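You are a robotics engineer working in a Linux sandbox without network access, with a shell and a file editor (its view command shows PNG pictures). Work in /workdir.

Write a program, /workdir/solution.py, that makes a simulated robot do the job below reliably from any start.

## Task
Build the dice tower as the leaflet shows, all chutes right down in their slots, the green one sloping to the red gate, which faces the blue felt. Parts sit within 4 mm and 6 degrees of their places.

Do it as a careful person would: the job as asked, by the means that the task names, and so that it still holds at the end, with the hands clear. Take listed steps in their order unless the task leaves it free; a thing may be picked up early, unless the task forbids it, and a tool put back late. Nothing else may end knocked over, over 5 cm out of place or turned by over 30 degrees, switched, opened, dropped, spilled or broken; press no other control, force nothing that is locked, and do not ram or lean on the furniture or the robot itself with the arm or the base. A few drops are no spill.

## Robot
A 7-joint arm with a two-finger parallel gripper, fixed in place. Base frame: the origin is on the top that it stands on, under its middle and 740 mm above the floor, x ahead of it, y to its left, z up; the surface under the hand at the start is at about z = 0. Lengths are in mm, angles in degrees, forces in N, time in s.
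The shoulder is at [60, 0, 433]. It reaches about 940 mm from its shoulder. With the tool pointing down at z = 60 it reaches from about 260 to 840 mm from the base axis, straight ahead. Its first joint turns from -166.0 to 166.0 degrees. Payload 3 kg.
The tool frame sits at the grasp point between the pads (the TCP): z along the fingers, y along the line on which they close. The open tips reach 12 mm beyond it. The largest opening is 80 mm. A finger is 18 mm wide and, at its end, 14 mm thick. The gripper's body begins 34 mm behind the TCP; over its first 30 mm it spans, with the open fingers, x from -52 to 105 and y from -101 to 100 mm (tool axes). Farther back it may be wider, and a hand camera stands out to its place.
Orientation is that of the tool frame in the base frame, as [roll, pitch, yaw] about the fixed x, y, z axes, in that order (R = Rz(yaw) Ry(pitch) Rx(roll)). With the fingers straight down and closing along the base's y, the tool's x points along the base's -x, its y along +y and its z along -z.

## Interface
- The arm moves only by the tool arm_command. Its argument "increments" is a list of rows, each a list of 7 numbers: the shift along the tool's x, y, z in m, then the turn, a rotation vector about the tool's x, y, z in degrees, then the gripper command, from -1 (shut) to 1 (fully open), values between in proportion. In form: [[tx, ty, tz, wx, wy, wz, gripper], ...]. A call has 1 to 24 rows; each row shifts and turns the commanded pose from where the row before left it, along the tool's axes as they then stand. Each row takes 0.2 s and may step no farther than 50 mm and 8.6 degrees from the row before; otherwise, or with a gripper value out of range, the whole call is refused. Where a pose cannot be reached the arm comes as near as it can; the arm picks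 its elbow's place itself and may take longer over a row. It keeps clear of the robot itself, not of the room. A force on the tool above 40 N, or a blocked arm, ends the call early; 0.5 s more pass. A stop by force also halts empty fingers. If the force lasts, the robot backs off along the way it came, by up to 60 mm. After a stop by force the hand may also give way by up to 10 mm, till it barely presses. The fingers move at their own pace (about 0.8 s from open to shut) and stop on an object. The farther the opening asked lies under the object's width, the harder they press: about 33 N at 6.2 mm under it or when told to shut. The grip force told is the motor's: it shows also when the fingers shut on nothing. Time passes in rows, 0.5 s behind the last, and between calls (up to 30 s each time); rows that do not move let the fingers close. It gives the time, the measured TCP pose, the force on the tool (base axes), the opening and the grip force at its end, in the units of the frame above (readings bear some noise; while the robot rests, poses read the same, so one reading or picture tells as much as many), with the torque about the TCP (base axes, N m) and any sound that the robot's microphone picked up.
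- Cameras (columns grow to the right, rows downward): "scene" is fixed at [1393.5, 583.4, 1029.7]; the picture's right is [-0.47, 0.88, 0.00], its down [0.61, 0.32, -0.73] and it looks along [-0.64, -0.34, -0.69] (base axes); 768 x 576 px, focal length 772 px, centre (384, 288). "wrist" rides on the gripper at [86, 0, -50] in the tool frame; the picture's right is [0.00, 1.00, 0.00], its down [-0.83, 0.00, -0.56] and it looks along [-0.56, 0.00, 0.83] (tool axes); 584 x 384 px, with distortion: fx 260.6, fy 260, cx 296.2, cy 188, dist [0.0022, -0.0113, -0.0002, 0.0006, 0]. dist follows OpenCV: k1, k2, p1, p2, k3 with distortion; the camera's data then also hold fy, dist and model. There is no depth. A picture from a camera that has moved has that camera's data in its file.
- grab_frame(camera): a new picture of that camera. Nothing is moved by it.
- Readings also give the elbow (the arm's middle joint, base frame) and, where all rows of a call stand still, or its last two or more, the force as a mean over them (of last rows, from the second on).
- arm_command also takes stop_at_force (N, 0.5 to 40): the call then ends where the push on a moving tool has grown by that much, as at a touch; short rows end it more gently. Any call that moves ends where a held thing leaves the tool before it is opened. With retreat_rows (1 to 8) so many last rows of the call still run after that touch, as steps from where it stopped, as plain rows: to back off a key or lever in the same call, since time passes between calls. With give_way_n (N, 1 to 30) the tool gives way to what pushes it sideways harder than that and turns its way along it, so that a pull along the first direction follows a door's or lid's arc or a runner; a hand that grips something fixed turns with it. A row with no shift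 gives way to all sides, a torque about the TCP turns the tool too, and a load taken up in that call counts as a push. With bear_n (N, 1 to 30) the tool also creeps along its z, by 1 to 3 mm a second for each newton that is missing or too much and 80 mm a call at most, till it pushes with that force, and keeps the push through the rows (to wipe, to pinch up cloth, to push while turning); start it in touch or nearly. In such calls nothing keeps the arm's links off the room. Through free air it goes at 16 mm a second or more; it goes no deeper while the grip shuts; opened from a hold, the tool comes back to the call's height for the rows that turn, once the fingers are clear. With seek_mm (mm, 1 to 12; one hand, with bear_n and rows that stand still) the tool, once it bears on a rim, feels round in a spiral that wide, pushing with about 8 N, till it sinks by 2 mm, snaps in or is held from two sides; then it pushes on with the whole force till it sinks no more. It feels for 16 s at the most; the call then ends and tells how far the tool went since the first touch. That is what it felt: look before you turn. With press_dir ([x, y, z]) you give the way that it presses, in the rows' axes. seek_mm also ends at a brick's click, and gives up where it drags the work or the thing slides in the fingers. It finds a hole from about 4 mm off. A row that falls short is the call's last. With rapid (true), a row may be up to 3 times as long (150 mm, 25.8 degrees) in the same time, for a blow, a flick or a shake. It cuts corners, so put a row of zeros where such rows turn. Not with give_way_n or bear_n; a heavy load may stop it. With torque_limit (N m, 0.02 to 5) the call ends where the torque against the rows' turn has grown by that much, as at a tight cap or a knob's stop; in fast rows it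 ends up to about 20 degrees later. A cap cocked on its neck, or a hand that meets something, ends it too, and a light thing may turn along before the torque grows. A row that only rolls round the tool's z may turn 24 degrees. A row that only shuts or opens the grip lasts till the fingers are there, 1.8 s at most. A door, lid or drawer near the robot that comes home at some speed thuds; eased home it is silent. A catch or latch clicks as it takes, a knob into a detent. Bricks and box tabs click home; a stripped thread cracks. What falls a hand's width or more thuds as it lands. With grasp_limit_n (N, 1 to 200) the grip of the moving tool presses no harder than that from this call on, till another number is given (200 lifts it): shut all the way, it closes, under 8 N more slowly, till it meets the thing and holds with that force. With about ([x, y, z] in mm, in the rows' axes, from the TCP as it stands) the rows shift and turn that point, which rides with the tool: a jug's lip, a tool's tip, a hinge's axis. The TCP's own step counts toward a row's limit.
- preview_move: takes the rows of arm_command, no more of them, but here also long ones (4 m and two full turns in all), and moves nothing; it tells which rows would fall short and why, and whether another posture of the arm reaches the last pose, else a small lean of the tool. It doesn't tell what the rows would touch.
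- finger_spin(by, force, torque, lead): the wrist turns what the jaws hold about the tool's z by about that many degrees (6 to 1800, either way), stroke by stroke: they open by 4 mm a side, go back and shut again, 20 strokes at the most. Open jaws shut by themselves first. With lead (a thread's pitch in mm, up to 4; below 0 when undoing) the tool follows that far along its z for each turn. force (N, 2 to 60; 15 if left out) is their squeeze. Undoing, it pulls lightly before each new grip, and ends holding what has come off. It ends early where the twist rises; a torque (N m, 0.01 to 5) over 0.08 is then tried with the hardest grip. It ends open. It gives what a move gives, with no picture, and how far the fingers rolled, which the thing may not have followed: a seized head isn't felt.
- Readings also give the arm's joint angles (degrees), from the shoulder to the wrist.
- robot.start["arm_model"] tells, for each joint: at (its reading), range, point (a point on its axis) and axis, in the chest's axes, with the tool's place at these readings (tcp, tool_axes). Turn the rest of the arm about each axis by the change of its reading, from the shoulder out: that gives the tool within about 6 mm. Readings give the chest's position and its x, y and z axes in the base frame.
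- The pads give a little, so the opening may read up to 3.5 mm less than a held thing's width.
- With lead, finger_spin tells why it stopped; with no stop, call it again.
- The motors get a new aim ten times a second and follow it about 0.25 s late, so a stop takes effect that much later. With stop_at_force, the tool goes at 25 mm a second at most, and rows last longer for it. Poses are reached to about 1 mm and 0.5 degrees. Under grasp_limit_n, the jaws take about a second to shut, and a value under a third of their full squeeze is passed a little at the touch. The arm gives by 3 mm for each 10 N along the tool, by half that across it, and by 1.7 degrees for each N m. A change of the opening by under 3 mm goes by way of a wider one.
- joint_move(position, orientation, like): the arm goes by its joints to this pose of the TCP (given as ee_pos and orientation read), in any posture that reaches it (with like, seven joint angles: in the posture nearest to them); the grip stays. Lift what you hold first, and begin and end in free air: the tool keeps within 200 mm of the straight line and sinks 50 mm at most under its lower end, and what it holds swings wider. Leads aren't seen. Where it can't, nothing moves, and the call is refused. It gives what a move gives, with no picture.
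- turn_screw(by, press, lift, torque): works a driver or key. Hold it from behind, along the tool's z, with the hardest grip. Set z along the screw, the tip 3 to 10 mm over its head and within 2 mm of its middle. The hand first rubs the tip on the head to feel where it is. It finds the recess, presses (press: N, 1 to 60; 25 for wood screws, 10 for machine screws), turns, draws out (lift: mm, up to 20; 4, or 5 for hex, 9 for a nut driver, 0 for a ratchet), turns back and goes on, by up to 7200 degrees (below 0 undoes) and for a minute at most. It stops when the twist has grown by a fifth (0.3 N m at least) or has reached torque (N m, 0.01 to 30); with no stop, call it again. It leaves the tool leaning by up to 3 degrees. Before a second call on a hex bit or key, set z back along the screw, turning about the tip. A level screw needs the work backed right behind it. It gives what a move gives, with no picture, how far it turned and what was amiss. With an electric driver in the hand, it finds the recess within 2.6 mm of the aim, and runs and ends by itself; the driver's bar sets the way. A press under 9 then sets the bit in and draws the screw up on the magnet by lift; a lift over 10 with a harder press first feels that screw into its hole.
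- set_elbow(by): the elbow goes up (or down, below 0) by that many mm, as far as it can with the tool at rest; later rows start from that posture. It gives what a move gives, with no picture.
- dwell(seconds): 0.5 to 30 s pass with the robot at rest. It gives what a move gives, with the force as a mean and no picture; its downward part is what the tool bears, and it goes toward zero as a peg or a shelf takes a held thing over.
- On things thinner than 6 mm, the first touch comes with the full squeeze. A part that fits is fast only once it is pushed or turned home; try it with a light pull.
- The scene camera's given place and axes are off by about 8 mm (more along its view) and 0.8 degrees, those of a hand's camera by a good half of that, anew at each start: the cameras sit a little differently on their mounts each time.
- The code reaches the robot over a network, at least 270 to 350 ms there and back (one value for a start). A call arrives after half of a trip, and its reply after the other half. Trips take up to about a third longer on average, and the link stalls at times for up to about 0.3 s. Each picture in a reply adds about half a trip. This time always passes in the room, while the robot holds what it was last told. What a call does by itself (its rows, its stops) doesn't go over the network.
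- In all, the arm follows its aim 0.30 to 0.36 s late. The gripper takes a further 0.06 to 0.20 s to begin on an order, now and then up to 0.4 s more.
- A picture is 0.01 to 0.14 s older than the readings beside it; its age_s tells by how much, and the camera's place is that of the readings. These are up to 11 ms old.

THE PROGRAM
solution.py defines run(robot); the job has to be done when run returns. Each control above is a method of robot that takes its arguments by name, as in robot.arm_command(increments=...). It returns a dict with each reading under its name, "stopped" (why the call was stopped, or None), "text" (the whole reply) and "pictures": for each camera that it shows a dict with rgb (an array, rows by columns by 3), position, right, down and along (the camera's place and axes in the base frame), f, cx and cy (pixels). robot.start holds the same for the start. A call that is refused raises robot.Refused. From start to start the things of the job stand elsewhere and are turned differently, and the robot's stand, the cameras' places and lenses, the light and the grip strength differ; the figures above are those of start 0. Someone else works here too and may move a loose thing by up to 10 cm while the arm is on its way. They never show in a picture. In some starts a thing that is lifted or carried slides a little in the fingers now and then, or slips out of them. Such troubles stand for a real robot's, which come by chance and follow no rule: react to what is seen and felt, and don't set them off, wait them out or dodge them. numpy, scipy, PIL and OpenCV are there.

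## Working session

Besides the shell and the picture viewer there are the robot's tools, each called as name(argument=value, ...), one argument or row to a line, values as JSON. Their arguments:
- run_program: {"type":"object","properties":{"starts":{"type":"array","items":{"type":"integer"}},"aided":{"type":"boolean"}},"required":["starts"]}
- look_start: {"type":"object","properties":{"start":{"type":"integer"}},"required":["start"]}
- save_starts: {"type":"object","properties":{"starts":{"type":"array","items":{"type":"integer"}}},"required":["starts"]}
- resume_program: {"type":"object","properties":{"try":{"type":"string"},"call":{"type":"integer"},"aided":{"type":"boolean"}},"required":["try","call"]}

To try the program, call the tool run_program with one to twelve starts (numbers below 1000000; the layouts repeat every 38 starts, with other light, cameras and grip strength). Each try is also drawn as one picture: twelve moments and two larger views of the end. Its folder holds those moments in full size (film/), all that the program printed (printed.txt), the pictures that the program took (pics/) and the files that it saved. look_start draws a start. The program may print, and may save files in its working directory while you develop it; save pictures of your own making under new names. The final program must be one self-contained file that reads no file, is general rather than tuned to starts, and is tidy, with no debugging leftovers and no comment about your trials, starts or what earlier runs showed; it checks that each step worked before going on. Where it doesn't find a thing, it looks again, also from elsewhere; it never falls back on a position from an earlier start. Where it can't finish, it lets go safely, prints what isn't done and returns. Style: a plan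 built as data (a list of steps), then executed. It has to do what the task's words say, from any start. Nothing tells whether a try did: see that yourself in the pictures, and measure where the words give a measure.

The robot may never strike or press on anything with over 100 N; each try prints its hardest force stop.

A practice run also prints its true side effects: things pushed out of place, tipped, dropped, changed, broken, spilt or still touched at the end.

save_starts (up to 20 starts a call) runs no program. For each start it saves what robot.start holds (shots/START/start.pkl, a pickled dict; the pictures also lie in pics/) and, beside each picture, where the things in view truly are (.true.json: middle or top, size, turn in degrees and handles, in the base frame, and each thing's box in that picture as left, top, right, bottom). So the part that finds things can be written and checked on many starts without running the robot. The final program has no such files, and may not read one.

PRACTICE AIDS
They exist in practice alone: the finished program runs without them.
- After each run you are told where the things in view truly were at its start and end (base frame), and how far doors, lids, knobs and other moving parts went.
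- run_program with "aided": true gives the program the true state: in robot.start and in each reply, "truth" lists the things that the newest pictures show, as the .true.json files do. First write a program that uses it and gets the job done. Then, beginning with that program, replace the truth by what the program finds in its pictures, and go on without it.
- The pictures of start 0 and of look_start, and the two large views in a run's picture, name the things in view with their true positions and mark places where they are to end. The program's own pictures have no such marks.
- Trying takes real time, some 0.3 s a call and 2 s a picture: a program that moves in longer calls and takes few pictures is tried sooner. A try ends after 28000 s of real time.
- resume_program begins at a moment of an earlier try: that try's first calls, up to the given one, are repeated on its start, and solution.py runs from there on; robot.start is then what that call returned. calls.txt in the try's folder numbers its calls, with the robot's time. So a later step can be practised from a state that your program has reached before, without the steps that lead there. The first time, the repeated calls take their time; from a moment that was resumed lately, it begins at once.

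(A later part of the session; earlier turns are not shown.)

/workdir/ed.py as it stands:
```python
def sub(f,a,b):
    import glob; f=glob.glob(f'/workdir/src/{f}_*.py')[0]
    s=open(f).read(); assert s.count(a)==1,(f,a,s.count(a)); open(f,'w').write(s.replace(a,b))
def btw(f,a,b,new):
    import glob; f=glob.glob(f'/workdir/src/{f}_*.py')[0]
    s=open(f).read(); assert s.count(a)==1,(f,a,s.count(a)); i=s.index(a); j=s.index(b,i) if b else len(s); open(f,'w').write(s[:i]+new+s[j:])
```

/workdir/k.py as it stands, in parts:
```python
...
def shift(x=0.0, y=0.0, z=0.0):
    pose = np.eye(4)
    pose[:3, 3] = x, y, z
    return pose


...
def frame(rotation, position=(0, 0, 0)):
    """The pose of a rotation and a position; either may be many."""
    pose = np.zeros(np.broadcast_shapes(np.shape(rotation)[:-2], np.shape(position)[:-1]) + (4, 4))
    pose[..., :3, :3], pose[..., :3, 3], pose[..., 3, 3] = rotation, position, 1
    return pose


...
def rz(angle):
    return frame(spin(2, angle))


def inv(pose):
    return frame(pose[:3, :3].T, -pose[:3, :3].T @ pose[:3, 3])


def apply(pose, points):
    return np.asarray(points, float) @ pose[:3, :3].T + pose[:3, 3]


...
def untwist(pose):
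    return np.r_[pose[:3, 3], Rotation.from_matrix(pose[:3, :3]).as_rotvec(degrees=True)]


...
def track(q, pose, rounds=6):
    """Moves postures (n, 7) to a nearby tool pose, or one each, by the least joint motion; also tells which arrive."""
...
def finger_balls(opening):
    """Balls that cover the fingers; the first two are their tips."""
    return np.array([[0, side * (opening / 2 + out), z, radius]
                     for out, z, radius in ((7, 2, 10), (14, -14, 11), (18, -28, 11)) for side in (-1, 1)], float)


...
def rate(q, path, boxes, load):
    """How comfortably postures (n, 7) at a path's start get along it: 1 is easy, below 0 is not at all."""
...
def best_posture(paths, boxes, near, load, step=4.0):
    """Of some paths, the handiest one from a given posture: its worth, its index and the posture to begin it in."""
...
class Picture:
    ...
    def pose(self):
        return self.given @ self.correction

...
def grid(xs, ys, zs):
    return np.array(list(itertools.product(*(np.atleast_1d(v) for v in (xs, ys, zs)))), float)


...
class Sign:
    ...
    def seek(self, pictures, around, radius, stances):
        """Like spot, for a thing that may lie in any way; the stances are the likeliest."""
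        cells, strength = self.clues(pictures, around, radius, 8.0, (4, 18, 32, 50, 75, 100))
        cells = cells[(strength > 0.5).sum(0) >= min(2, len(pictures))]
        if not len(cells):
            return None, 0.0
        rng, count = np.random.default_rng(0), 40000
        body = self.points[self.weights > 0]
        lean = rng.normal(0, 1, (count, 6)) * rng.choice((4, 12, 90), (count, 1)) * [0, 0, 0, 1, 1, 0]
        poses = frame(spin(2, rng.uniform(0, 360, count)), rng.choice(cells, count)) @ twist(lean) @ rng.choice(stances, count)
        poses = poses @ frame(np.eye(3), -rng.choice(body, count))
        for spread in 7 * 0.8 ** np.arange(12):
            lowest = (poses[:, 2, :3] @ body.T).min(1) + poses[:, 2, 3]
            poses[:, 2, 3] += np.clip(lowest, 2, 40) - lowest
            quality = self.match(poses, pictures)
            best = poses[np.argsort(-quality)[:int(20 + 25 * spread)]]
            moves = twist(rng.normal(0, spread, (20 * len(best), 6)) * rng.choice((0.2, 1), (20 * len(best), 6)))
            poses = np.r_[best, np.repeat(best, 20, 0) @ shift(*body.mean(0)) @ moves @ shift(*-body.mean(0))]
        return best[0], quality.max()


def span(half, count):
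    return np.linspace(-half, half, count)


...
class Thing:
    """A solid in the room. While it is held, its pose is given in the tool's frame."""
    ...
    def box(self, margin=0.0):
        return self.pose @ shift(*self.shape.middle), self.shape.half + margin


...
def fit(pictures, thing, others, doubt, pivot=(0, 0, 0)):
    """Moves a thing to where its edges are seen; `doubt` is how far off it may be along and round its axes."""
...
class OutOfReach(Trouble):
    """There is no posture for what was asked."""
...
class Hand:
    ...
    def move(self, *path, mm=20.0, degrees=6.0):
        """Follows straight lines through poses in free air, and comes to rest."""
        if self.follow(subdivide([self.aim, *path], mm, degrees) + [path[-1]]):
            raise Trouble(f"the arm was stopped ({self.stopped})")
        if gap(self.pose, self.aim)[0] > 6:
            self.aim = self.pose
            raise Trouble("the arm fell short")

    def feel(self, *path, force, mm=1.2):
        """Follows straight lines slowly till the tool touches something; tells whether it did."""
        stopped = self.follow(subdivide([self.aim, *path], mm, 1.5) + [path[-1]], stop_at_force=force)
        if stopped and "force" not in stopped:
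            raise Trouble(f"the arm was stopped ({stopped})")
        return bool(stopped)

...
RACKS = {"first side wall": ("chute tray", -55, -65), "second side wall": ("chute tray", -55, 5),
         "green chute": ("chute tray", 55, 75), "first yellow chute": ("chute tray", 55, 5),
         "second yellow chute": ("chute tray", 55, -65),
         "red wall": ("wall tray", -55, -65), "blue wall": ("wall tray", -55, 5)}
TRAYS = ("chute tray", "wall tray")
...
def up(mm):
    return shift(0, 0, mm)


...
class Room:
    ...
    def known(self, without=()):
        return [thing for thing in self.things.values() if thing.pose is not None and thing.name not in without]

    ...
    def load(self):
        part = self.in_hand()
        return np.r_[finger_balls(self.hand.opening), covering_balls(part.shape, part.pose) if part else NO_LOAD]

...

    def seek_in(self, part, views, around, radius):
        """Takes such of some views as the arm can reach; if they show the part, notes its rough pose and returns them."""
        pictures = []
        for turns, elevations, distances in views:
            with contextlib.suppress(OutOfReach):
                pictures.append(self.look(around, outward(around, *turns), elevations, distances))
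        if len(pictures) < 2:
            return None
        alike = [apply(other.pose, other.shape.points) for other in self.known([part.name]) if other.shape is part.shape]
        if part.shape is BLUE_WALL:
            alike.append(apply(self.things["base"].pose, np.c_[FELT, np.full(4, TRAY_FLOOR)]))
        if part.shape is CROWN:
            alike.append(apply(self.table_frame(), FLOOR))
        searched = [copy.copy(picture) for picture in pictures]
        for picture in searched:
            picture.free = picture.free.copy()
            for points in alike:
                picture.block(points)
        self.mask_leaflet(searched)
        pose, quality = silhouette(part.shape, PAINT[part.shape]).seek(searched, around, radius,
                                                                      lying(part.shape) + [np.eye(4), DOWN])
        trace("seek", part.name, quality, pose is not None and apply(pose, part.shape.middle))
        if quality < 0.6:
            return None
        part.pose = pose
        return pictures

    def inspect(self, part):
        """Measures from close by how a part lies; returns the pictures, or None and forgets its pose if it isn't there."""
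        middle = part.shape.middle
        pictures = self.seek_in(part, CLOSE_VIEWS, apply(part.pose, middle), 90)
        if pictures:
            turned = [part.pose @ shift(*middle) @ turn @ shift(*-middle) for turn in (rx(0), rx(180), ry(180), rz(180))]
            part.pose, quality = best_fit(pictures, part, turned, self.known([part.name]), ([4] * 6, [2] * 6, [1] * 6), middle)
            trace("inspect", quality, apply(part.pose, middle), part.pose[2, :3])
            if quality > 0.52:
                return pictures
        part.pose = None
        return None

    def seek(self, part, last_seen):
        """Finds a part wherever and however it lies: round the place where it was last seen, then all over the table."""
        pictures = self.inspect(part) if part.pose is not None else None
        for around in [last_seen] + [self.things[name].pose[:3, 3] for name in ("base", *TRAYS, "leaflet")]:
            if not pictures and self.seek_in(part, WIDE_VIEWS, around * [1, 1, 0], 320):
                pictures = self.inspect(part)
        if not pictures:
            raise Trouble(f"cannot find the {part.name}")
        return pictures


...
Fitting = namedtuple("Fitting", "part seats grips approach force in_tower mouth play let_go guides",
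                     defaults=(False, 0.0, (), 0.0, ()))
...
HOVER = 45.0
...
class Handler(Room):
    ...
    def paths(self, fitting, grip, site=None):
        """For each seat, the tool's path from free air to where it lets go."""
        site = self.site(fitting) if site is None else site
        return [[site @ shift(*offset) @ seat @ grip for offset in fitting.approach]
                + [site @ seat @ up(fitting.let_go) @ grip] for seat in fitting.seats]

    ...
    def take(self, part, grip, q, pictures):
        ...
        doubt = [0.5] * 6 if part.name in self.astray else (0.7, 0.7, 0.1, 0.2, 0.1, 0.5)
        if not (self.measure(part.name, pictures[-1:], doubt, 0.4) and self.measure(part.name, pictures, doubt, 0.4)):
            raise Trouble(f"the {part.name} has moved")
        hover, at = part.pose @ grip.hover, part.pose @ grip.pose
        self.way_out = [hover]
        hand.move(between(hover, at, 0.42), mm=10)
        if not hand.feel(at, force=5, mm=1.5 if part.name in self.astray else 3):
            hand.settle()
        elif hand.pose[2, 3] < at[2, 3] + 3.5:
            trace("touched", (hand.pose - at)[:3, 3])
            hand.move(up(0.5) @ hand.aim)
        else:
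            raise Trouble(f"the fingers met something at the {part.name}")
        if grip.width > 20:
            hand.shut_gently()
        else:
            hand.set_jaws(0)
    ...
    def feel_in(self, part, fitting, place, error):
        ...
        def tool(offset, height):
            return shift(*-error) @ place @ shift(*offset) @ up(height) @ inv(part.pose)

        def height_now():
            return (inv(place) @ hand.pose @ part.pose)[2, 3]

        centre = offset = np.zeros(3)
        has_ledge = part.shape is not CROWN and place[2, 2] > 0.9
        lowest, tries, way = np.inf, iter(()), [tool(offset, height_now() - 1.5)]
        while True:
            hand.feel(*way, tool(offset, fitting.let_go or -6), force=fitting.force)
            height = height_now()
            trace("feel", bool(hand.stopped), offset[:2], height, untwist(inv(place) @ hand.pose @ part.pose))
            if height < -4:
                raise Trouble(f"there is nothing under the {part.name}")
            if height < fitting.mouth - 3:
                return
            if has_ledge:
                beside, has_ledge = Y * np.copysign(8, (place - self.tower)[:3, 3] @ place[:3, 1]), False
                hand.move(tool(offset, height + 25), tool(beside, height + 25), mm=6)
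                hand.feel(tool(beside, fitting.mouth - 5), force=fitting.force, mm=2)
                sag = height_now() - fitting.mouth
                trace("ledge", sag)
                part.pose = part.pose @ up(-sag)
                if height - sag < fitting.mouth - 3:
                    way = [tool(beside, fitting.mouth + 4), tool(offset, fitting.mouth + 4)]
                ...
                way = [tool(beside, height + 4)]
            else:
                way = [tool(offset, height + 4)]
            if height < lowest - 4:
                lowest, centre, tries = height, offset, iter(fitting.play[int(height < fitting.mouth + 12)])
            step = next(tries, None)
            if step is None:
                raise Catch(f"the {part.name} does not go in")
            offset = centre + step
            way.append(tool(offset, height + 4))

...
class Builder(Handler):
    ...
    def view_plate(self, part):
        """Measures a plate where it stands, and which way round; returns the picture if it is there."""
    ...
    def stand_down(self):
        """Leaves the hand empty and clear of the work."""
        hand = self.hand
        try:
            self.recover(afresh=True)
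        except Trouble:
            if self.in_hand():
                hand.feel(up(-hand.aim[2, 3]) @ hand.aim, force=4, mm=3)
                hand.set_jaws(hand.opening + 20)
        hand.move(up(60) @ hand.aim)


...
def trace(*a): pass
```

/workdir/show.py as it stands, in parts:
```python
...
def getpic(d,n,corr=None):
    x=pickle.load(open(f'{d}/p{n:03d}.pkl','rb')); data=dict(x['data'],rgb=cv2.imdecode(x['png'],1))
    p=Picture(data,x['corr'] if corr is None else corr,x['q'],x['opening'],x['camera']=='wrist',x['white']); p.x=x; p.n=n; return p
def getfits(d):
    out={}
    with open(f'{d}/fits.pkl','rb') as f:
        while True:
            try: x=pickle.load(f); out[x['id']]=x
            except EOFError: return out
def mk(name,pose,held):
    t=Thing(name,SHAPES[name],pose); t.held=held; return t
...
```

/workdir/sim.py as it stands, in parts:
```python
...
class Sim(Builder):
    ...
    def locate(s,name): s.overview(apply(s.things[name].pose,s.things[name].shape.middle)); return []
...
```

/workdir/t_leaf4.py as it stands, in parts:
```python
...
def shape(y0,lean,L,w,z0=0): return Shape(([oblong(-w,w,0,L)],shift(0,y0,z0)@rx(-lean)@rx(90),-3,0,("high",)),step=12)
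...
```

View /workdir/v/a.jpg

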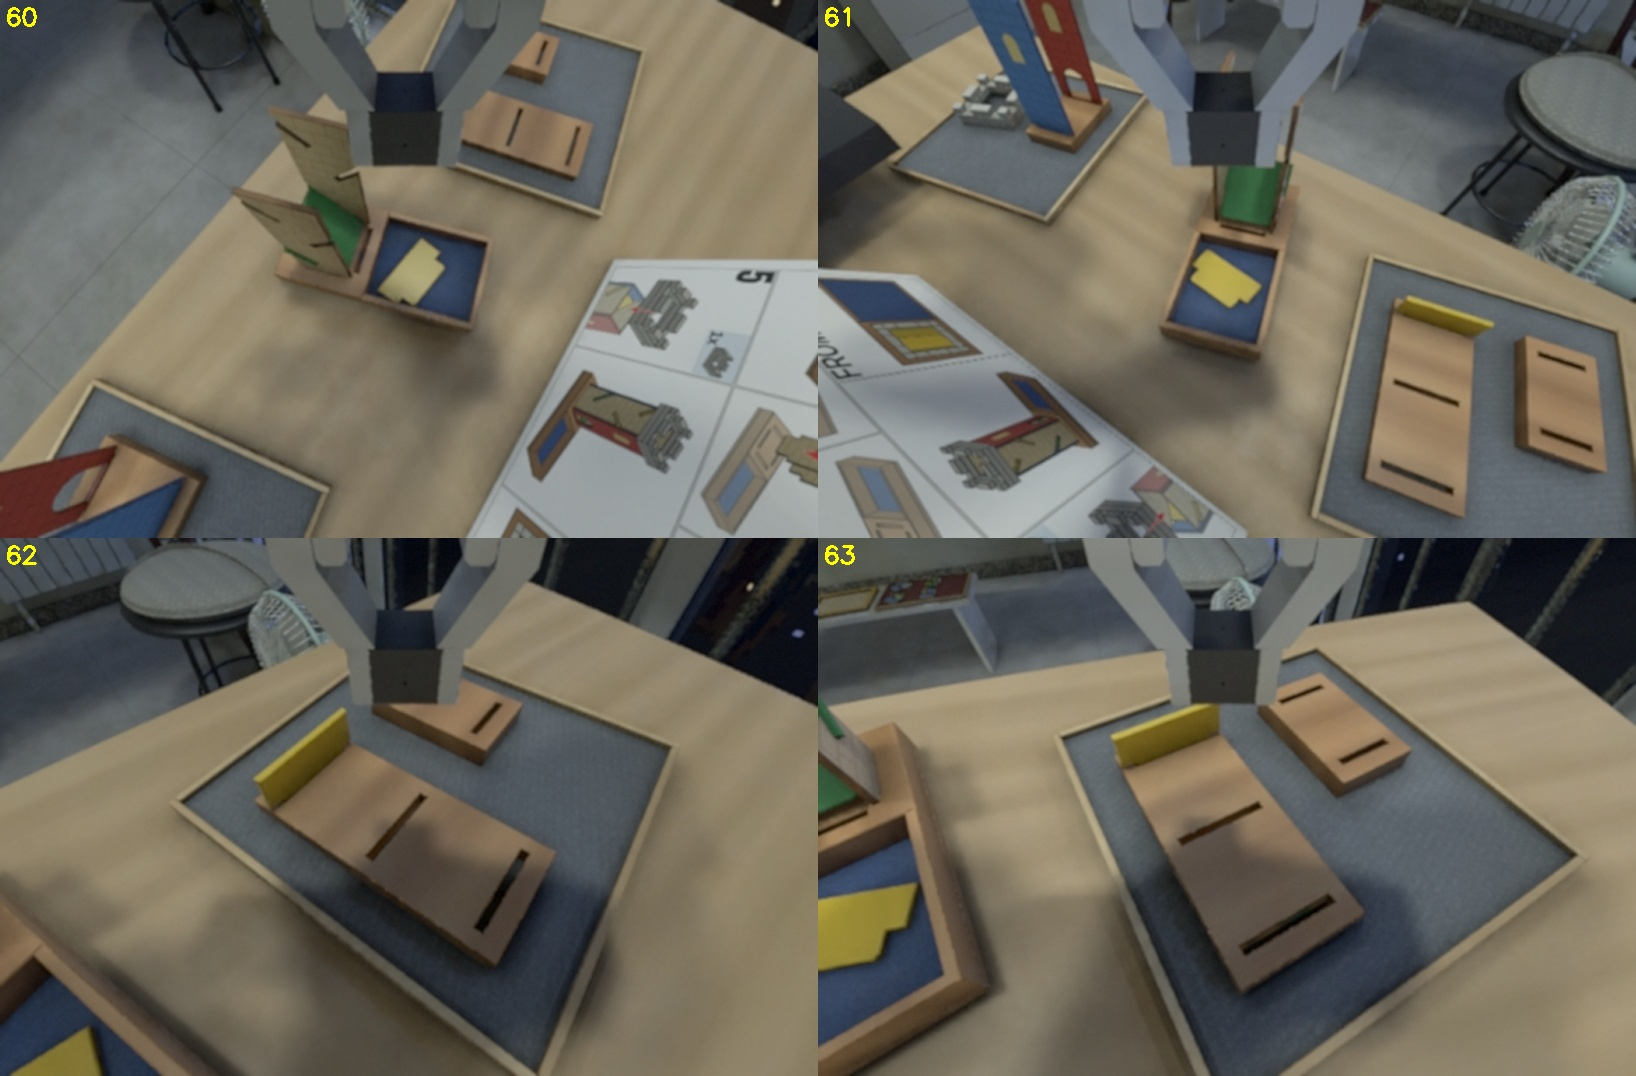

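```bash
cd /workdir && cat > e_a.py <<'EOF'
from ed import sub,btw
# 1 seeking
sub('e','''        cells = cells[(strength > 0.5).sum(0) >= min(2, len(pictures))]
        if not len(cells):
            return None, 0.0
        rng, count = np.random.default_rng(0), 40000
''','''        votes = (strength > 0.5).sum(0)
        if not votes.any():
            return None, 0.0
        rng, count = np.random.default_rng(0), 40000
        cells = np.concatenate([rng.choice(cells[votes >= min(least, votes.max())], count // 2) for least in (1, 2)])
''')
sub('e','rng.uniform(0, 360, count)), rng.choice(cells, count))','rng.uniform(0, 360, count)), cells)')
sub('g','def seek_in(self, part, views, around, radius):','def seek_in(self, part, views, around, radius, enough):')
sub('g','''        alike = [apply(other.pose, other.shape.points) for other in self.known([part.name]) if other.shape is part.shape]
''','''        twins = [other.box(6) for other in self.known([part.name]) if other.shape is part.shape]
        alike = [apply(pose, grid(*(span(size, 5) for size in half))) for pose, half in twins]
''')
sub('g','''        if quality < 0.6:
            return None
        part.pose = pose''','''        if quality < enough:
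            return None
        part.pose = pose''')
sub('g','apply(part.pose, middle), 90)','apply(part.pose, middle), 90, 0.72)')
sub('g','around * [1, 1, 0], 320):','around * [1, 1, 0], 320, 0.6):')
# 3 take
sub('i','elif hand.pose[2, 3] < at[2, 3] + 3.5:','elif hand.pose[2, 3] < at[2, 3] + (6 if part.name in self.astray else 3.5):')
# 7 creep
sub('i','''        lowest, tries, way = np.inf, iter(()), [tool(offset, height_now() - 1.5)]
''','''        lowest, caught, tries, way = np.inf, np.inf, iter(()), [tool(offset, height_now() - 1.5)]
''')
sub('i','''            if height < fitting.mouth - 3:
                return
''','''            if height < min(fitting.mouth, caught) - 3:
                return
''')
sub('i','''            offset = centre + step
''','''            offset, caught = centre + step, height
''')
# 8 stand down
sub('j','''        hand.move(up(60) @ hand.aim)
''','''        hand.move(up(np.clip(300 - hand.aim[2, 3], 0, 60)) @ hand.aim)
''')
EOF
python3 e_a.py && python3 dev.py && cat t_nw.py rsim.py | head -120; grep -n -E "REFUSED|hop by rows|TROUBLE" runs/0{28,29,33}*/trace.txt | grep -v "test drop" | cut -c1-250 | head -70
```

```text
from rsim import *
import glob
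def state(f):
    ck=pickle.load(open(f,'rb')); n=int(re.findall(r'start(\d+)',f)[0])%38
    R_=Fake2(n); R_.q=ck['q']; R_.start=dict(R_.start); R_.thick=ck['opening']; R_.w=ck['opening']; R_.infeel=False; R_.walls=[]
    B=Sim2(R_); R_.B=B; B.hand.note(R_.reply()); B.hand.aim=B.hand.pose
    B.__dict__.update(ck['d'])
    for m,v in ck['things'].items(): B.things[m].__dict__.update(v)
    return B,ck
if __name__=='__main__':
  np.set_printoptions(precision=1,suppress=True,linewidth=200)
  for f in sorted(glob.glob('/workdir/runs/*/noway*.pkl')):
    B,ck=state(f); g=ck['goal']; boxes,load=B.boxes(),B.load(); pose=tool_pose(g)
    t0=time.time(); r=[route(B.hand.q,g,boxes,load,m) for m in (30,15)]
    out=[]
    for d in (Z,-pose[:3,2]):
        q=g; c=[]
        for h in (0,20,40,60,90,120,150,220):
            q=track([q],shift(*d*h)@pose)[0][0]; c.append(clearance(q[None],boxes,load)[0])
        out.append(np.array(c))
    print(f[14:],[x and len(x) for x in r],clearance(B.hand.q[None],boxes,load),*out,round(time.time()-t0))
"""offline rescue: rsim.py real|flat indices"""
import sim,k
from sim import *
from dset import drops
import re
class Fake2(Fake):
    def arm_command(s,increments,**kw):
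        p=tool_pose(s.q); part=s.B.in_hand()
        for r in increments:
            p=p@twist(np.r_[np.array(r[:3])*1000,r[3:6]]); s.q=track([s.q],p,20)[0][0]; s.w=max((r[6]+1)*40,s.thick); s.chk(s.q[None])
            if part and kw.get('stop_at_force') and (p[:3,:3]@r[:3])[2]<0:
                pts=apply(p@part.pose,part.shape.points)
                if pts[:,2].min()<s.B.ground(pts.mean(0))-.3 and not s.infeel: return dict(s.reply(),stopped='force')
        return s.reply()
class Sim2(Sim):
    def seek(s,part,last):
        part.pose=s.true if part.pose is None else part.pose
        c=apply(part.pose,part.shape.middle); n=0
        for t,e,d in CLOSE_VIEWS:
            with contextlib.suppress(OutOfReach): s.look(c,outward(c,*t),e,d); n+=1
        if n<2: raise Trouble('views')
        return []
    def take(s,part,grip,*a):
        s.hand.robot.thick=grip.width; s.hand.robot.infeel=False; return super().take(part,grip,*a)
    def drag(s,part):
        s.hand.robot.thick=0; f=s.hand.feel; s.hand.feel=lambda *a,**kw: (s.hand.move(up(20)@a[0]),True)[1]
        try: super().drag(part)
        finally: del s.hand.feel
    def feel_in(s,*a):
        s.hand.robot.infeel=True; super().feel_in(*a); s.hand.robot.infeel=False
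ORDER=list(FITTINGS)
def prepare(n,name):
    R_=Fake2(n); B=setup(n,Sim2,R_); R_.B=B; R_.thick=5; R_.infeel=False
    B.hand.hop(np.r_[heading(B.tower[:3,3]-SHOULDER),RAISED])
    B.make_room(CHUTES)
    for o in ORDER[:ORDER.index(name)+1]:
        if o in B.racked: B.racked.remove(o); B.slots[o]=B.things[o].pose
        if o!=name: B.things[o].pose=B.tower@FITTINGS[o].seats[0]; B.built.append(o)
    B.things[name].pose=None
    return B
def attempt(tag,B,name,pose):
    t0=time.time(); B.true=pose; B.astray[name]=pose[:3,3]; notes.clear(); c=apply(pose,SHAPES[name].middle)
    for _ in range(2):
        try: B.install(name); out='ok'; break
        except Trouble as e:
            out='!! '+str(e)
            if 'stood up' not in out: break
    txt=' '.join(((f'G(w{a[3]:.0f} {a[4]:.2f})' if a[3] else '-') if a[0]=='grip' else f'DRAG{np.linalg.norm(a[2][:2]):.0f}/{a[3]}' if a[0]=='drag' else 'TOWER' if a[1] else 'RACK' if a[2] else 'UPRIGHT' if a[4][2]>.9 else 'LYING') for a in notes)
    print(tag,name[:13],c.round(),'r%.0f'%np.hypot(*c[:2]),'z:',pose[2,:3].round(2).tolist(),out,txt,'%.0fs'%(time.time()-t0),flush=True)
k.trace=lambda *a: notes.append(a) if a[0] in('grip','put down','drag') else None
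if __name__=='__main__':
  if sys.argv[1]=='real':
    D=drops(); F=pickle.load(open('fallen.pkl','rb'))
    for i in map(int,sys.argv[2:]):
        if i not in F: continue
        r=D[i]; n=int(re.findall(r'start(\d+)',r['d'])[0])%38; B=prepare(n,r['name']); pose=F[i]
        if not B.is_clear(apply(pose,SHAPES[r['name']].points)+1.5*Z,r['name']): print(i,'collides'); continue
        attempt(f'{i} L{n}',B,r['name'],pose)
  else:
    for i in map(int,sys.argv[2:]):
        rng=np.random.default_rng(i); n=i%38; name=ORDER[i%8]; B=prepare(n,name); sh=SHAPES[name]
        a=(B.slots.get(name) if name!='crown' else L[n]['crown'])[:3,3]; b=B.tower[:3,3]
        for _ in range(999):
            spot=(a+(b-a)*rng.uniform()+rng.normal(0,60,3))*[1,1,0]
            st=rng.choice(lying(sh)+([DOWN,np.eye(4)] if sh is CROWN else []))
            half=np.abs(st[:3,:3])@sh.half
            pose=shift(*spot[:2],B.ground(spot)+half[2])@rz(rng.uniform(0,360))@st@shift(*-sh.middle)
            P=apply(pose,sh.points)
            if B.is_clear(P+.7*Z,name) and box_clearance(np.pad(P,((0,0),(0,1)))[None],STAND)[0]>0 and apply(inv(B.table_frame()),P)[:,1].min()>-170: break
        attempt(f'{i} L{n}',B,name,pose)
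runs/029_start201/trace.txt:31:[19] TROUBLE Trouble('the pictures of the base do not agree')
runs/029_start207/trace.txt:101:[82] REFUSED joint_move it found no way there; nothing moved [ 24.2 -12.9 -27.8 158.8 131.2  -1.9 -29.7] [ 41.18  19.23 -32.19 132.64   0.98  33.84 -74.  ]
runs/029_start207/trace.txt:102:[82] NOTE hop by rows
runs/029_start212/trace.txt:56:[36] TROUBLE Trouble('the base has moved')
runs/033_start120/trace.txt:57:[37] TROUBLE Trouble('the base has moved')
runs/033_start121/trace.txt:294:[245] TROUBLE Trouble('the fingers met something at the green chute')
runs/033_start121/trace.txt:371:[301] TROUBLE Trouble('the green chute has moved')
runs/033_start122/trace.txt:191:[123] TROUBLE Trouble('the first side wall is gone from its place')
runs/033_start122/trace.txt:236:[155] TROUBLE Trouble('the arm was stopped (the held thing left the tool; the commanded pose is now the measured one)')
runs/033_start122/trace.txt:518:[412] TROUBLE Trouble('the second yellow chute has moved')
runs/033_start122/trace.txt:534:[426] TROUBLE Trouble('cannot find the chute tray')
runs/033_start122/trace.txt:549:[439] TROUBLE Trouble('cannot find the chute tray')
runs/033_start122/trace.txt:564:[452] TROUBLE Trouble('cannot find the chute tray')
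runs/033_start122/trace.txt:579:[465] TROUBLE Trouble('cannot find the chute tray')
runs/033_start122/trace.txt:594:[478] TROUBLE Trouble('cannot find the chute tray')
runs/033_start122/trace.txt:609:[491] TROUBLE Trouble('cannot find the chute tray')
runs/033_start123/trace.txt:211:[182] TROUBLE Trouble('the arm was stopped (stopped in row 6: the held thing left the tool; the commanded pose is now the measured one)')
runs/033_start123/trace.txt:253:[214] TROUBLE Trouble('the arm was stopped (stopped in row 6: the held thing left the tool; the commanded pose is now the measured one)')
runs/033_start123/trace.txt:350:[287] TROUBLE Trouble('the arm was stopped (stopped in row 14: the held thing left the tool; the commanded pose is now the measured one)')
runs/033_start123/trace.txt:532:[437] TROUBLE Trouble('the fingers met something at the blue wall')
runs/033_start123/trace.txt:567:[458] TROUBLE Trouble('the fingers met something at the blue wall')
runs/033_start123/trace.txt:602:[479] TROUBLE Trouble('the fingers met something at the blue wall')
runs/033_start123/trace.txt:637:[500] TROUBLE Trouble('the fingers met something at the blue wall')
runs/033_start123/trace.txt:672:[521] TROUBLE Trouble('the fingers met something at the blue wall')
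runs/033_start123/trace.txt:707:[542] TROUBLE Trouble('the fingers met something at the blue wall')
runs/033_start124/trace.txt:149:[114] TROUBLE Trouble('cannot find the first side wall')
runs/033_start124/trace.txt:221:[167] REFUSED joint_move it found no way there; nothing moved [ 39.6  -8.2   5.1 151.5  -5.4  38.  -68.8] [131.16 -66.17 -72.27 169.64 -47.51  90.62  43.  ]
runs/033_start124/trace.txt:222:[167] NOTE hop by rows
runs/033_start124/trace.txt:241:[174] TROUBLE Trouble('cannot find the first side wall')
runs/033_start124/trace.txt:322:[236] TROUBLE Trouble('cannot find the first side wall')
runs/033_start124/trace.txt:353:[255] TROUBLE OutOfReach('there is no grip on the first side wall as it lies')
runs/033_start124/trace.txt:453:[327] TROUBLE OutOfReach('there is no grip on the first side wall as it lies')
runs/033_start124/trace.txt:527:[382] REFUSED joint_move it found no way there; nothing moved [-30.6 -21.   17.5 164.3  30.1  27.2 -75.2] [-46.31  27.79  74.12 170.59 124.48 -22.56  92.  ]
runs/033_start124/trace.txt:528:[382] NOTE hop by rows
runs/033_start124/trace.txt:529:[384] TROUBLE Trouble('the arm fell short')
runs/033_start125/trace.txt:283:[231] TROUBLE OutOfReach('no free way for the arm')
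runs/033_start125/trace.txt:312:[246] TROUBLE OutOfReach('no free way for the arm')
runs/033_start125/trace.txt:341:[261] TROUBLE OutOfReach('no free way for the arm')
runs/033_start125/trace.txt:370:[276] TROUBLE OutOfReach('no free way for the arm')
runs/033_start125/trace.txt:399:[291] TROUBLE OutOfReach('no free way for the arm')
runs/033_start125/trace.txt:428:[306] TROUBLE OutOfReach('no free way for the arm')
runs/033_start126/trace.txt:221:[181] TROUBLE Trouble('cannot find the second side wall')
runs/033_start126/trace.txt:351:[259] TROUBLE Trouble('cannot find the second side wall')
runs/033_start126/trace.txt:455:[337] TROUBLE Trouble('cannot find the second side wall')
runs/033_start126/trace.txt:585:[415] TROUBLE Trouble('cannot find the second side wall')
runs/033_start126/trace.txt:690:[494] TROUBLE Trouble('cannot find the second side wall')
runs/033_start126/trace.txt:812:[577] TROUBLE Trouble('cannot find the second side wall')
runs/033_start127/trace.txt:260:[220] TROUBLE Trouble('the second yellow chute has moved')
runs/033_start127/trace.txt:285:[232] TROUBLE OutOfReach('there is no grip on the second yellow chute as it lies')
runs/033_start127/trace.txt:330:[267] TROUBLE Trouble('the second yellow chute has moved')
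runs/033_start127/trace.txt:393:[321] TROUBLE Trouble('the arm fell short')
runs/033_start127/trace.txt:415:[339] TROUBLE Trouble('the second yellow chute does not stand ready')
runs/033_start127/trace.txt:490:[394] TROUBLE Trouble('the arm was stopped (the force on the tool passed its limit at 48 N (the readings are from after the stop); the commanded pose is now the measured one)')
runs/033_start129/trace.txt:98:[80] REFUSED joint_move it found no way there; nothing moved [   6.3  -12.9    8.5  166.7  150.1   -7.6 -178.1] [  66.09  -21.25  -39.32  168.55   43.74   -0.35 -107.48]
runs/033_start129/trace.txt:99:[80] NOTE hop by rows
runs/033_start129/trace.txt:100:[81] REFUSED joint_move it found no way there; nothing moved [ 104.3  -32.3  -71.6  150.   116.8  -20.8 -185.2] [  75.25   -8.    -45.71  142.71   74.11    4.   -139.6 ]
runs/033_start129/trace.txt:101:[81] NOTE hop by rows
runs/033_start129/trace.txt:102:[82] REFUSED joint_move it found no way there; nothing moved [ 119.8  -34.1  -81.9  130.3  107.3  -23.9 -187.6] [ 46.21  16.3  -19.83 135.42  31.43  28.8  -94.  ]
runs/033_start129/trace.txt:103:[82] NOTE hop by rows
runs/033_start129/trace.txt:104:[84] TROUBLE Trouble('the arm fell short')
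runs/033_start129/trace.txt:107:[85] REFUSED joint_move it found no way there; nothing moved [ 143.   -38.5  -97.8  109.8  120.7  -33.1 -208.9] [ 105.51  -21.8   -68.48  149.91   61.22   -3.45 -135.73]
runs/033_start129/trace.txt:108:[85] NOTE hop by rows
runs/033_start129/trace.txt:109:[86] REFUSED joint_move it found no way there; nothing moved [ 123.3  -37.3  -80.2  136.2  107.5  -20.5 -189.9] [  96.09  -14.62  -59.12  136.74   71.13    6.39 -145.96]
runs/033_start129/trace.txt:110:[86] NOTE hop by rows
runs/033_start129/trace.txt:111:[87] REFUSED joint_move it found no way there; nothing moved [ 129.   -47.6  -76.9  122.5  105.6  -28.6 -200.2] [  68.88    8.06  -38.04  137.28   34.76   33.28 -102.01]
runs/033_start129/trace.txt:112:[87] NOTE hop by rows
runs/033_start129/trace.txt:345:[298] TROUBLE OutOfReach('there is nowhere to put the blue wall')
runs/033_start129/trace.txt:347:[299] TROUBLE in recover OutOfReach('there is nowhere to put the blue wall')
runs/033_start129/trace.txt:350:[300] TROUBLE OutOfReach('there is nowhere to put the blue wall')
runs/033_start129/trace.txt:352:[301] TROUBLE in recover OutOfReach('there is nowhere to put the blue wall')grep: runs/028*/trace.txt: No such file or directory
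```

```bash
cd /workdir && cat > e_b.py <<'EOF'
from ed import sub,btw
sub('i','''        return Fitting(part.name, list(itertools.islice(seats, 40)), (), [Z * HOVER, Z * 14], 3)
''','''        seats = [up(FINGER_ROOM * (pose[2, 2] < 0.9)) @ pose for pose in itertools.islice(seats, 40)]
        return Fitting(part.name, seats, (), [Z * HOVER, Z * 14], 3)
''')
sub('i','elif not hand.feel(up(-10) @ path[-1]','elif not hand.feel(up(-10 - FINGER_ROOM) @ path[-1]')
sub('h','HOVER = 45.0\n','HOVER = 45.0\nFINGER_ROOM = 7.0       # how far the fingertips may stand out under a part that is laid down\n')
sub('c','''        lifted = [q]
        for height in (40, 90, 150, 220):
            moved, arrived = track([lifted[-1]], shift(*height * (Z + inward)) @ pose)
            lifted.append(moved[0] if arrived[0] else lifted[-1])
        ends.append(np.array(lifted[1:]))
    a, b = (end[rng.integers(0, 4, count)] for end in ends)
''','''        lifted = np.array([[q, q]])
        for height in (40, 90, 150, 220):
            moved, arrived = track(lifted[-1], frame(np.eye(3), height * np.array([Z, Z + inward])) @ pose)
            lifted = np.r_[lifted, [np.where(arrived[:, None], moved, lifted[-1])]]
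        ends.append(lifted[1:].reshape(-1, 7))
    a, b = (rng.choice(end, count) for end in ends)
''')
sub('g','for margin in (30.0, 15.0):','for margin in (30.0, 15.0, 4.0):')
sub('i','''        rise = up(points[:, 2].max() - middle[2] + 30)
''','''        rise = up(points[:, 2].max() - middle[2] + 30)
        boxes, fingers, options = self.boxes([part.name]), finger_balls(0)[4:], []
''')
sub('i','''            _, index, q = best_posture(paths, self.boxes([part.name]), self.hand.q, finger_balls(0)[4:], 8.0)
            if q is not None:
                trace("drag", middle, way, tilt, share)
                return goal, paths[index], q
        raise OutOfReach(f"there is no grip on the {part.name} as it lies")
''','''            _, index, q = best_posture(paths, boxes, self.hand.q, fingers, 8.0)
            if q is not None:
                options.append((rate(q[None], paths[index], boxes, fingers)[0], goal, paths[index], q))
                trace("drag", middle, way, tilt, share, options[-1][0])
                if options[-1][0] > 0.5:
                    break
        if not options:
            raise OutOfReach(f"there is no grip on the {part.name} as it lies")
        return max(options, key=lambda option: option[0])[1:]
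''')
sub('j','''                self.locate(RACKS[part.name][0])
                picture = self.view_plate(part)
''','''                with contextlib.suppress(Trouble):
                    self.locate(RACKS[part.name][0])
                picture = self.view_plate(part)
''')
sub('i','''        if part.name in self.racked:
            self.racked.remove(part.name)
            self.slots[part.name] = part.pose
        part.pose, part.held''','''        self.unrack(part)
        part.pose, part.held''')
sub('i','''    def site(self, fitting):''','''    def unrack(self, part):
        if part.name in self.racked:
            self.racked.remove(part.name)
            self.slots[part.name] = part.pose

    def site(self, fitting):''')
sub('j','''        self.astray[part.name] = (self.tower''','''        self.unrack(part)
        self.astray[part.name] = (self.tower''')
EOF
python3 e_b.py && python3 dev.py && cat t_tray.py; sed -n 1,40p sim.py
```

```text
from show import *
import re,os,k
S=[]
if os.path.exists('/tmp/tray.pkl'): S=pickle.load(open('/tmp/tray.pkl','rb'))
else:
  for d in sorted(glob.glob('/workdir/runs/02[79]*')+glob.glob('/workdir/runs/033*')):
    tr={}
    for f in sorted(glob.glob(d+'/p0*.pkl'))[:14]:
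        T=pickle.load(open(f,'rb'))['truth']
        if T is None: continue
        T=T['things'] if isinstance(T,dict) else T
        for t in T: tr.setdefault(t['name'],t)
    F=getfits(d)
    for name,tn in (('wall tray','tower wall tray'),('chute tray','tower chute tray')):
        t=tr[tn]; true=shift(*t['centre'][:2])@rz(t['yaw']); f=[f for f in F.values() if f['name']==name][0]
        S.append((name,getpic(d,f['pics'][-1],f['corr']),true,f['before']))
  pickle.dump(S,open('/tmp/tray.pkl','wb'))
def shapes(drawn,wr=(-92,-18),rd=("high",),x=125,y=130,t=5,h=12):
    T=(slab(oblong(-x,x,-y,y),0,h,oblong(t-x,x-t,t-y,y-t),drawn=drawn),slab(oblong(t-x,x-t,t-y,y-t),0,TRAY_FLOOR,drawn=()))
    return {'chute tray':Shape(*T,slab(oblong(19,91,-78,88),8,18,drawn=rd),slab(oblong(-87,-23,-78,18),8,26,drawn=rd),step=8),'wall tray':Shape(*T,slab(oblong(*wr,-78,18),8,26,drawn=rd),step=8)}
def test(tag,sh,occ):
    for nm in TRAYS:
        E=[]
        for name,p,true,b in S:
            if name!=nm: continue
            th=Thing(name,sh[name],b); others=[Thing(n,SHAPES[n],b@shift(x,y,8.4)) for n,(tr,x,y) in RACKS.items() if tr==name and occ]
            q=fit([p],th,others,(5,5,0,0,0,2.5)).quality; E.append(np.r_[untwist(inv(true)@th.pose)[[0,1,5]],q])
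        E=np.array(E); print(tag,nm,E.mean(0).round(2),E.std(0).round(2),np.abs(E).max(0).round(2))
if __name__=='__main__':
    test('old',shapes(("high",)),0); test('occ',shapes(("high",)),1); test('low',shapes(("high","low")),0); test('lowocc',shapes(("high","low")),1)
    tile([draw(p,[Thing(n,SHAPES[n],t)],S=2.5)[200:760,330:1130] for n,p,t,b in S[:4]])
"""offline: the whole plan with a fake robot and perfect vision; reports the motion"""
import k
from ease import *
class Fake:
    class Refused(Exception): pass
    def __init__(s,n):
        s.start=pickle.load(open(f'shots/{n}/start.pkl','rb')); s.q=np.array(s.start['joint angles']); s.w=80; s.log=[]; s.B=None; s.n=n
        a=L[n]['a']; F=rz(a); lf=apply(inv(F),L[n]['leaflet'][:3,3]); ch=apply(inv(F),L[n]['chute tray'][:3,3])
        s.walls=[(F@shift(0,lf[1]+280+2000),np.full(3,2000.)),(F@shift(ch[0]-470-2000),np.full(3,2000.))]; s.wall=999; s.F=F; s.front=lf[1]-520; s.over=-999; s.jr=999; s.ys=[]
    def reply(s):
        p=tool_pose(s.q); s.chk(s.q[None])
        return {'ee_pos':p[:3,3],'orientation':Rotation.from_matrix(p[:3,:3]).as_euler('xyz',degrees=True),'joint angles':s.q,'grip_width':s.w,'stopped':None}
    def chk(s,q):
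        links=chain(q); tool=links.tool
        for l,b in zip(links,BALLS): s.wall=min(s.wall,box_clearance(place_balls(l,b),s.walls).min())
        if any(t.held for t in s.B.things.values()): s.over=max(s.over,(s.front-apply(inv(s.F),tool[1])[:,1]).max())
        s.jr=min(s.jr,joint_room(q).min())
    def arm_command(s,increments,**kw):
        p=tool_pose(s.q)
        for r in increments:
            p=p@twist(np.r_[np.array(r[:3])*1000,r[3:6]]); s.q=track([s.q],p,20)[0][0]; s.w=max((r[6]+1)*40,s.thick); s.chk(s.q[None])
        return s.reply()
    def joint_move(s,position,orientation,like):
        q=s.q+(np.array(like)-s.q)*np.linspace(0,1,30)[:,None]; s.chk(q); at=chain(q).tool[1]
        if s.B.in_hand(): s.ys+=list(zip(apply(inv(s.F),at)[1:,1]-s.front,np.linalg.norm(np.diff(at,axis=0),axis=1)))
        s.log.append((any(t.held for t in s.B.things.values()),np.linalg.norm(np.diff(at,axis=0),axis=1).sum(),at[:,2].max(),np.abs(q[-1]-q[0]).max(),q[-1])); s.q=np.array(like); return s.reply()
    def dwell(s,seconds): return s.reply()
class P: pass
class Sim(Builder):
    def picture(s,*a):
        p=P(); p.tool=s.hand.pose; p.white=0; return p
    def measure(s,*a,**kw): return True
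    def locate(s,name): s.overview(apply(s.things[name].pose,s.things[name].shape.middle)); return []
    def spot_crown(s,*a): return True
    def check_hold(s,*a): pass
    def press_home(s,*a): s.leave()
    def check_crown(s,*a): s.leave()
    def feel_in(s,part,f,place,error): s.hand.move(place@up(f.let_go)@inv(part.pose))
k.fit=lambda *a,**kw: Fit(.9,1,0,0)
k.best_fit=lambda pics,thing,poses,*a,**kw: (poses[0],.9)
```

```bash
cd /workdir && cat > t_tray3.py <<'EOF'
from show import *
import re
np.set_printoptions(precision=1,suppress=True,linewidth=200)
for d in sorted(glob.glob('/workdir/runs/033*')):
    tr={}
    for f in sorted(glob.glob(d+'/p0*.pkl'))[:14]:
        T=pickle.load(open(f,'rb'))['truth']
        if T is None: continue
        T=T['things'] if isinstance(T,dict) else T
        for t in T: tr.setdefault(t['name'],t)
    F=getfits(d); done=set()
    for f in F.values():
        if len(f['pics'])>=2 and tuple(f['doubt'])==(1,)*6 and tuple(f['pics']) not in done and len(done)<5:
            done.add(tuple(f['pics'])); P=[getpic(d,n,f['corr']) for n in f['pics']]
            O=[mk(*o) for o in f['others']]+[mk(f['name'],f['after'],False)]
            for name in TRAYS:
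                t=tr['tower '+name]; true=shift(*t['centre'][:2])@rz(t['yaw']); th=[o for o in O if o.name==name][0]; b=th.pose; th=Thing(name,th.shape,b)
                r=fit(P,th,[o for o in O if o.name!=name],(2.5,2.5,0,0,0,.8))
                dist=np.linalg.norm((f['after']-b)[:2,3])
                if dist<260: print(d[-3:],f['pics'],name,'d%.0f'%dist,untwist(inv(true)@b)[[0,1,5]],'->',untwist(inv(true)@th.pose)[[0,1,5]],'q%.2f'%r.quality,r.count)
EOF
python3 t_tray3.py
```

```text
120 [21, 22, 23] chute tray d47 [-0.9  4.1  0. ] -> [ 1.7  0.  -0.1] q0.67 567
120 [24, 25, 26] chute tray d151 [-0.9  4.1  0. ] -> [ 1.6  1.1 -0.1] q0.74 314
120 [94, 95, 96] wall tray d136 [-1.4 -1.4 -0.7] -> [-0.  -1.6 -0.7] q0.73 448
121 [26, 27, 28] chute tray d66 [-1.6  1.1 -0.4] -> [-0.1  0.8 -0.4] q0.82 552
121 [33, 34, 35] chute tray d186 [-1.6  1.1 -0.4] -> [-0.3  1.8 -0.4] q0.84 235
121 [65, 66, 67] chute tray d239 [-1.6  1.1 -0.4] -> [-0.2  1.6 -0.3] q0.85 250
122 [27, 28, 29] wall tray d211 [-0.4 -1.7 -0.4] -> [-0.1 -0.7 -0.4] q0.79 173
122 [62, 63, 64] chute tray d86 [-1.1  0.5  0.1] -> [ 0.2  1.5 -0. ] q0.72 672
123 [44, 45, 46] chute tray d84 [ 1.3 -1.1  0.4] -> [0.2 0.6 0.5] q0.78 640
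123 [52, 53, 54] chute tray d83 [ 1.3 -1.1  0.4] -> [0.2 1.  0.6] q0.76 648
123 [61, 62, 63] chute tray d254 [ 1.3 -1.1  0.4] -> [0.8 1.1 1. ] q0.80 331
123 [70, 71, 72] chute tray d83 [ 1.3 -1.1  0.4] -> [0.1 1.5 0.8] q0.77 656
123 [93, 94, 95] wall tray d227 [-3.4  1.   0.3] -> [0.6 1.1 0. ] q0.76 359
124 [22, 23, 24] wall tray d111 [-0.4 -0.9 -0.2] -> [-1.  -0.3 -0.3] q0.83 483
124 [36, 37, 38] wall tray d157 [-0.4 -0.9 -0.2] -> [-0.5 -0.2 -0.3] q0.81 420
124 [41, 42, 43] wall tray d160 [-0.4 -0.9 -0.2] -> [-1.2 -0.2 -0.3] q0.85 513
126 [32, 33, 34] chute tray d122 [-1.  -0.5 -0.3] -> [-0.1 -0.5 -0.2] q0.83 592
126 [37, 38, 39] chute tray d113 [-1.  -0.5 -0.3] -> [ 0.1 -0.4 -0.2] q0.79 655
126 [47, 48, 49] chute tray d109 [-1.  -0.5 -0.3] -> [ 0.  -0.3 -0.3] q0.72 609
126 [52, 53, 54] chute tray d109 [-1.  -0.5 -0.3] -> [-0.1 -0.5 -0.2] q0.81 589
126 [57, 58, 59] chute tray d111 [-1.  -0.5 -0.3] -> [ 0.1 -0.7 -0.2] q0.81 562
127 [79, 80, 81] chute tray d251 [-0.2 -1.7  0.5] -> [ 0.3 -0.8  0.6] q0.65 650
128 [31, 32, 33] chute tray d179 [-0.7 -0.4  0.4] -> [0.1 0.  0.3] q0.78 392
128 [38, 39, 40] chute tray d220 [-0.7 -0.4  0.4] -> [0.1 0.4 0.2] q0.80 414
128 [87, 88, 89] wall tray d138 [-0.7 -1.1 -0.3] -> [-0.8 -0.4 -0.4] q0.81 451
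129 [59, 60, 61] wall tray d80 [-2.7 -1.5 -0. ] -> [ 0.1 -0.5 -0.2] q0.75 380
130 [31, 32, 33] chute tray d135 [ 1.   2.6 -0.1] -> [0.1 1.3 0.1] q0.78 414
130 [59, 60, 61] chute tray d144 [ 1.   2.6 -0.1] -> [1.4 4.4 1.1] q0.67 468
130 [66, 67, 68] chute tray d50 [ 1.   2.6 -0.1] -> [1.  5.4 1.2] q0.78 743
131 [31, 32, 33] chute tray d240 [ 1.8 -3.3  0.6] -> [0.8 0.4 0.7] q0.79 347
131 [38, 39, 40] chute tray d91 [ 1.8 -3.3  0.6] -> [0.3 0.8 0.7] q0.82 745
131 [51, 52, 53] chute tray d96 [ 1.8 -3.3  0.6] -> [0.3 1.  0.9] q0.79 588
131 [67, 68, 69] chute tray d181 [ 1.8 -3.3  0.6] -> [0.6 2.3 1. ] q0.81 324
131 [71, 72, 73] chute tray d181 [ 1.8 -3.3  0.6] -> [0.9 2.3 1. ] q0.83 311
```

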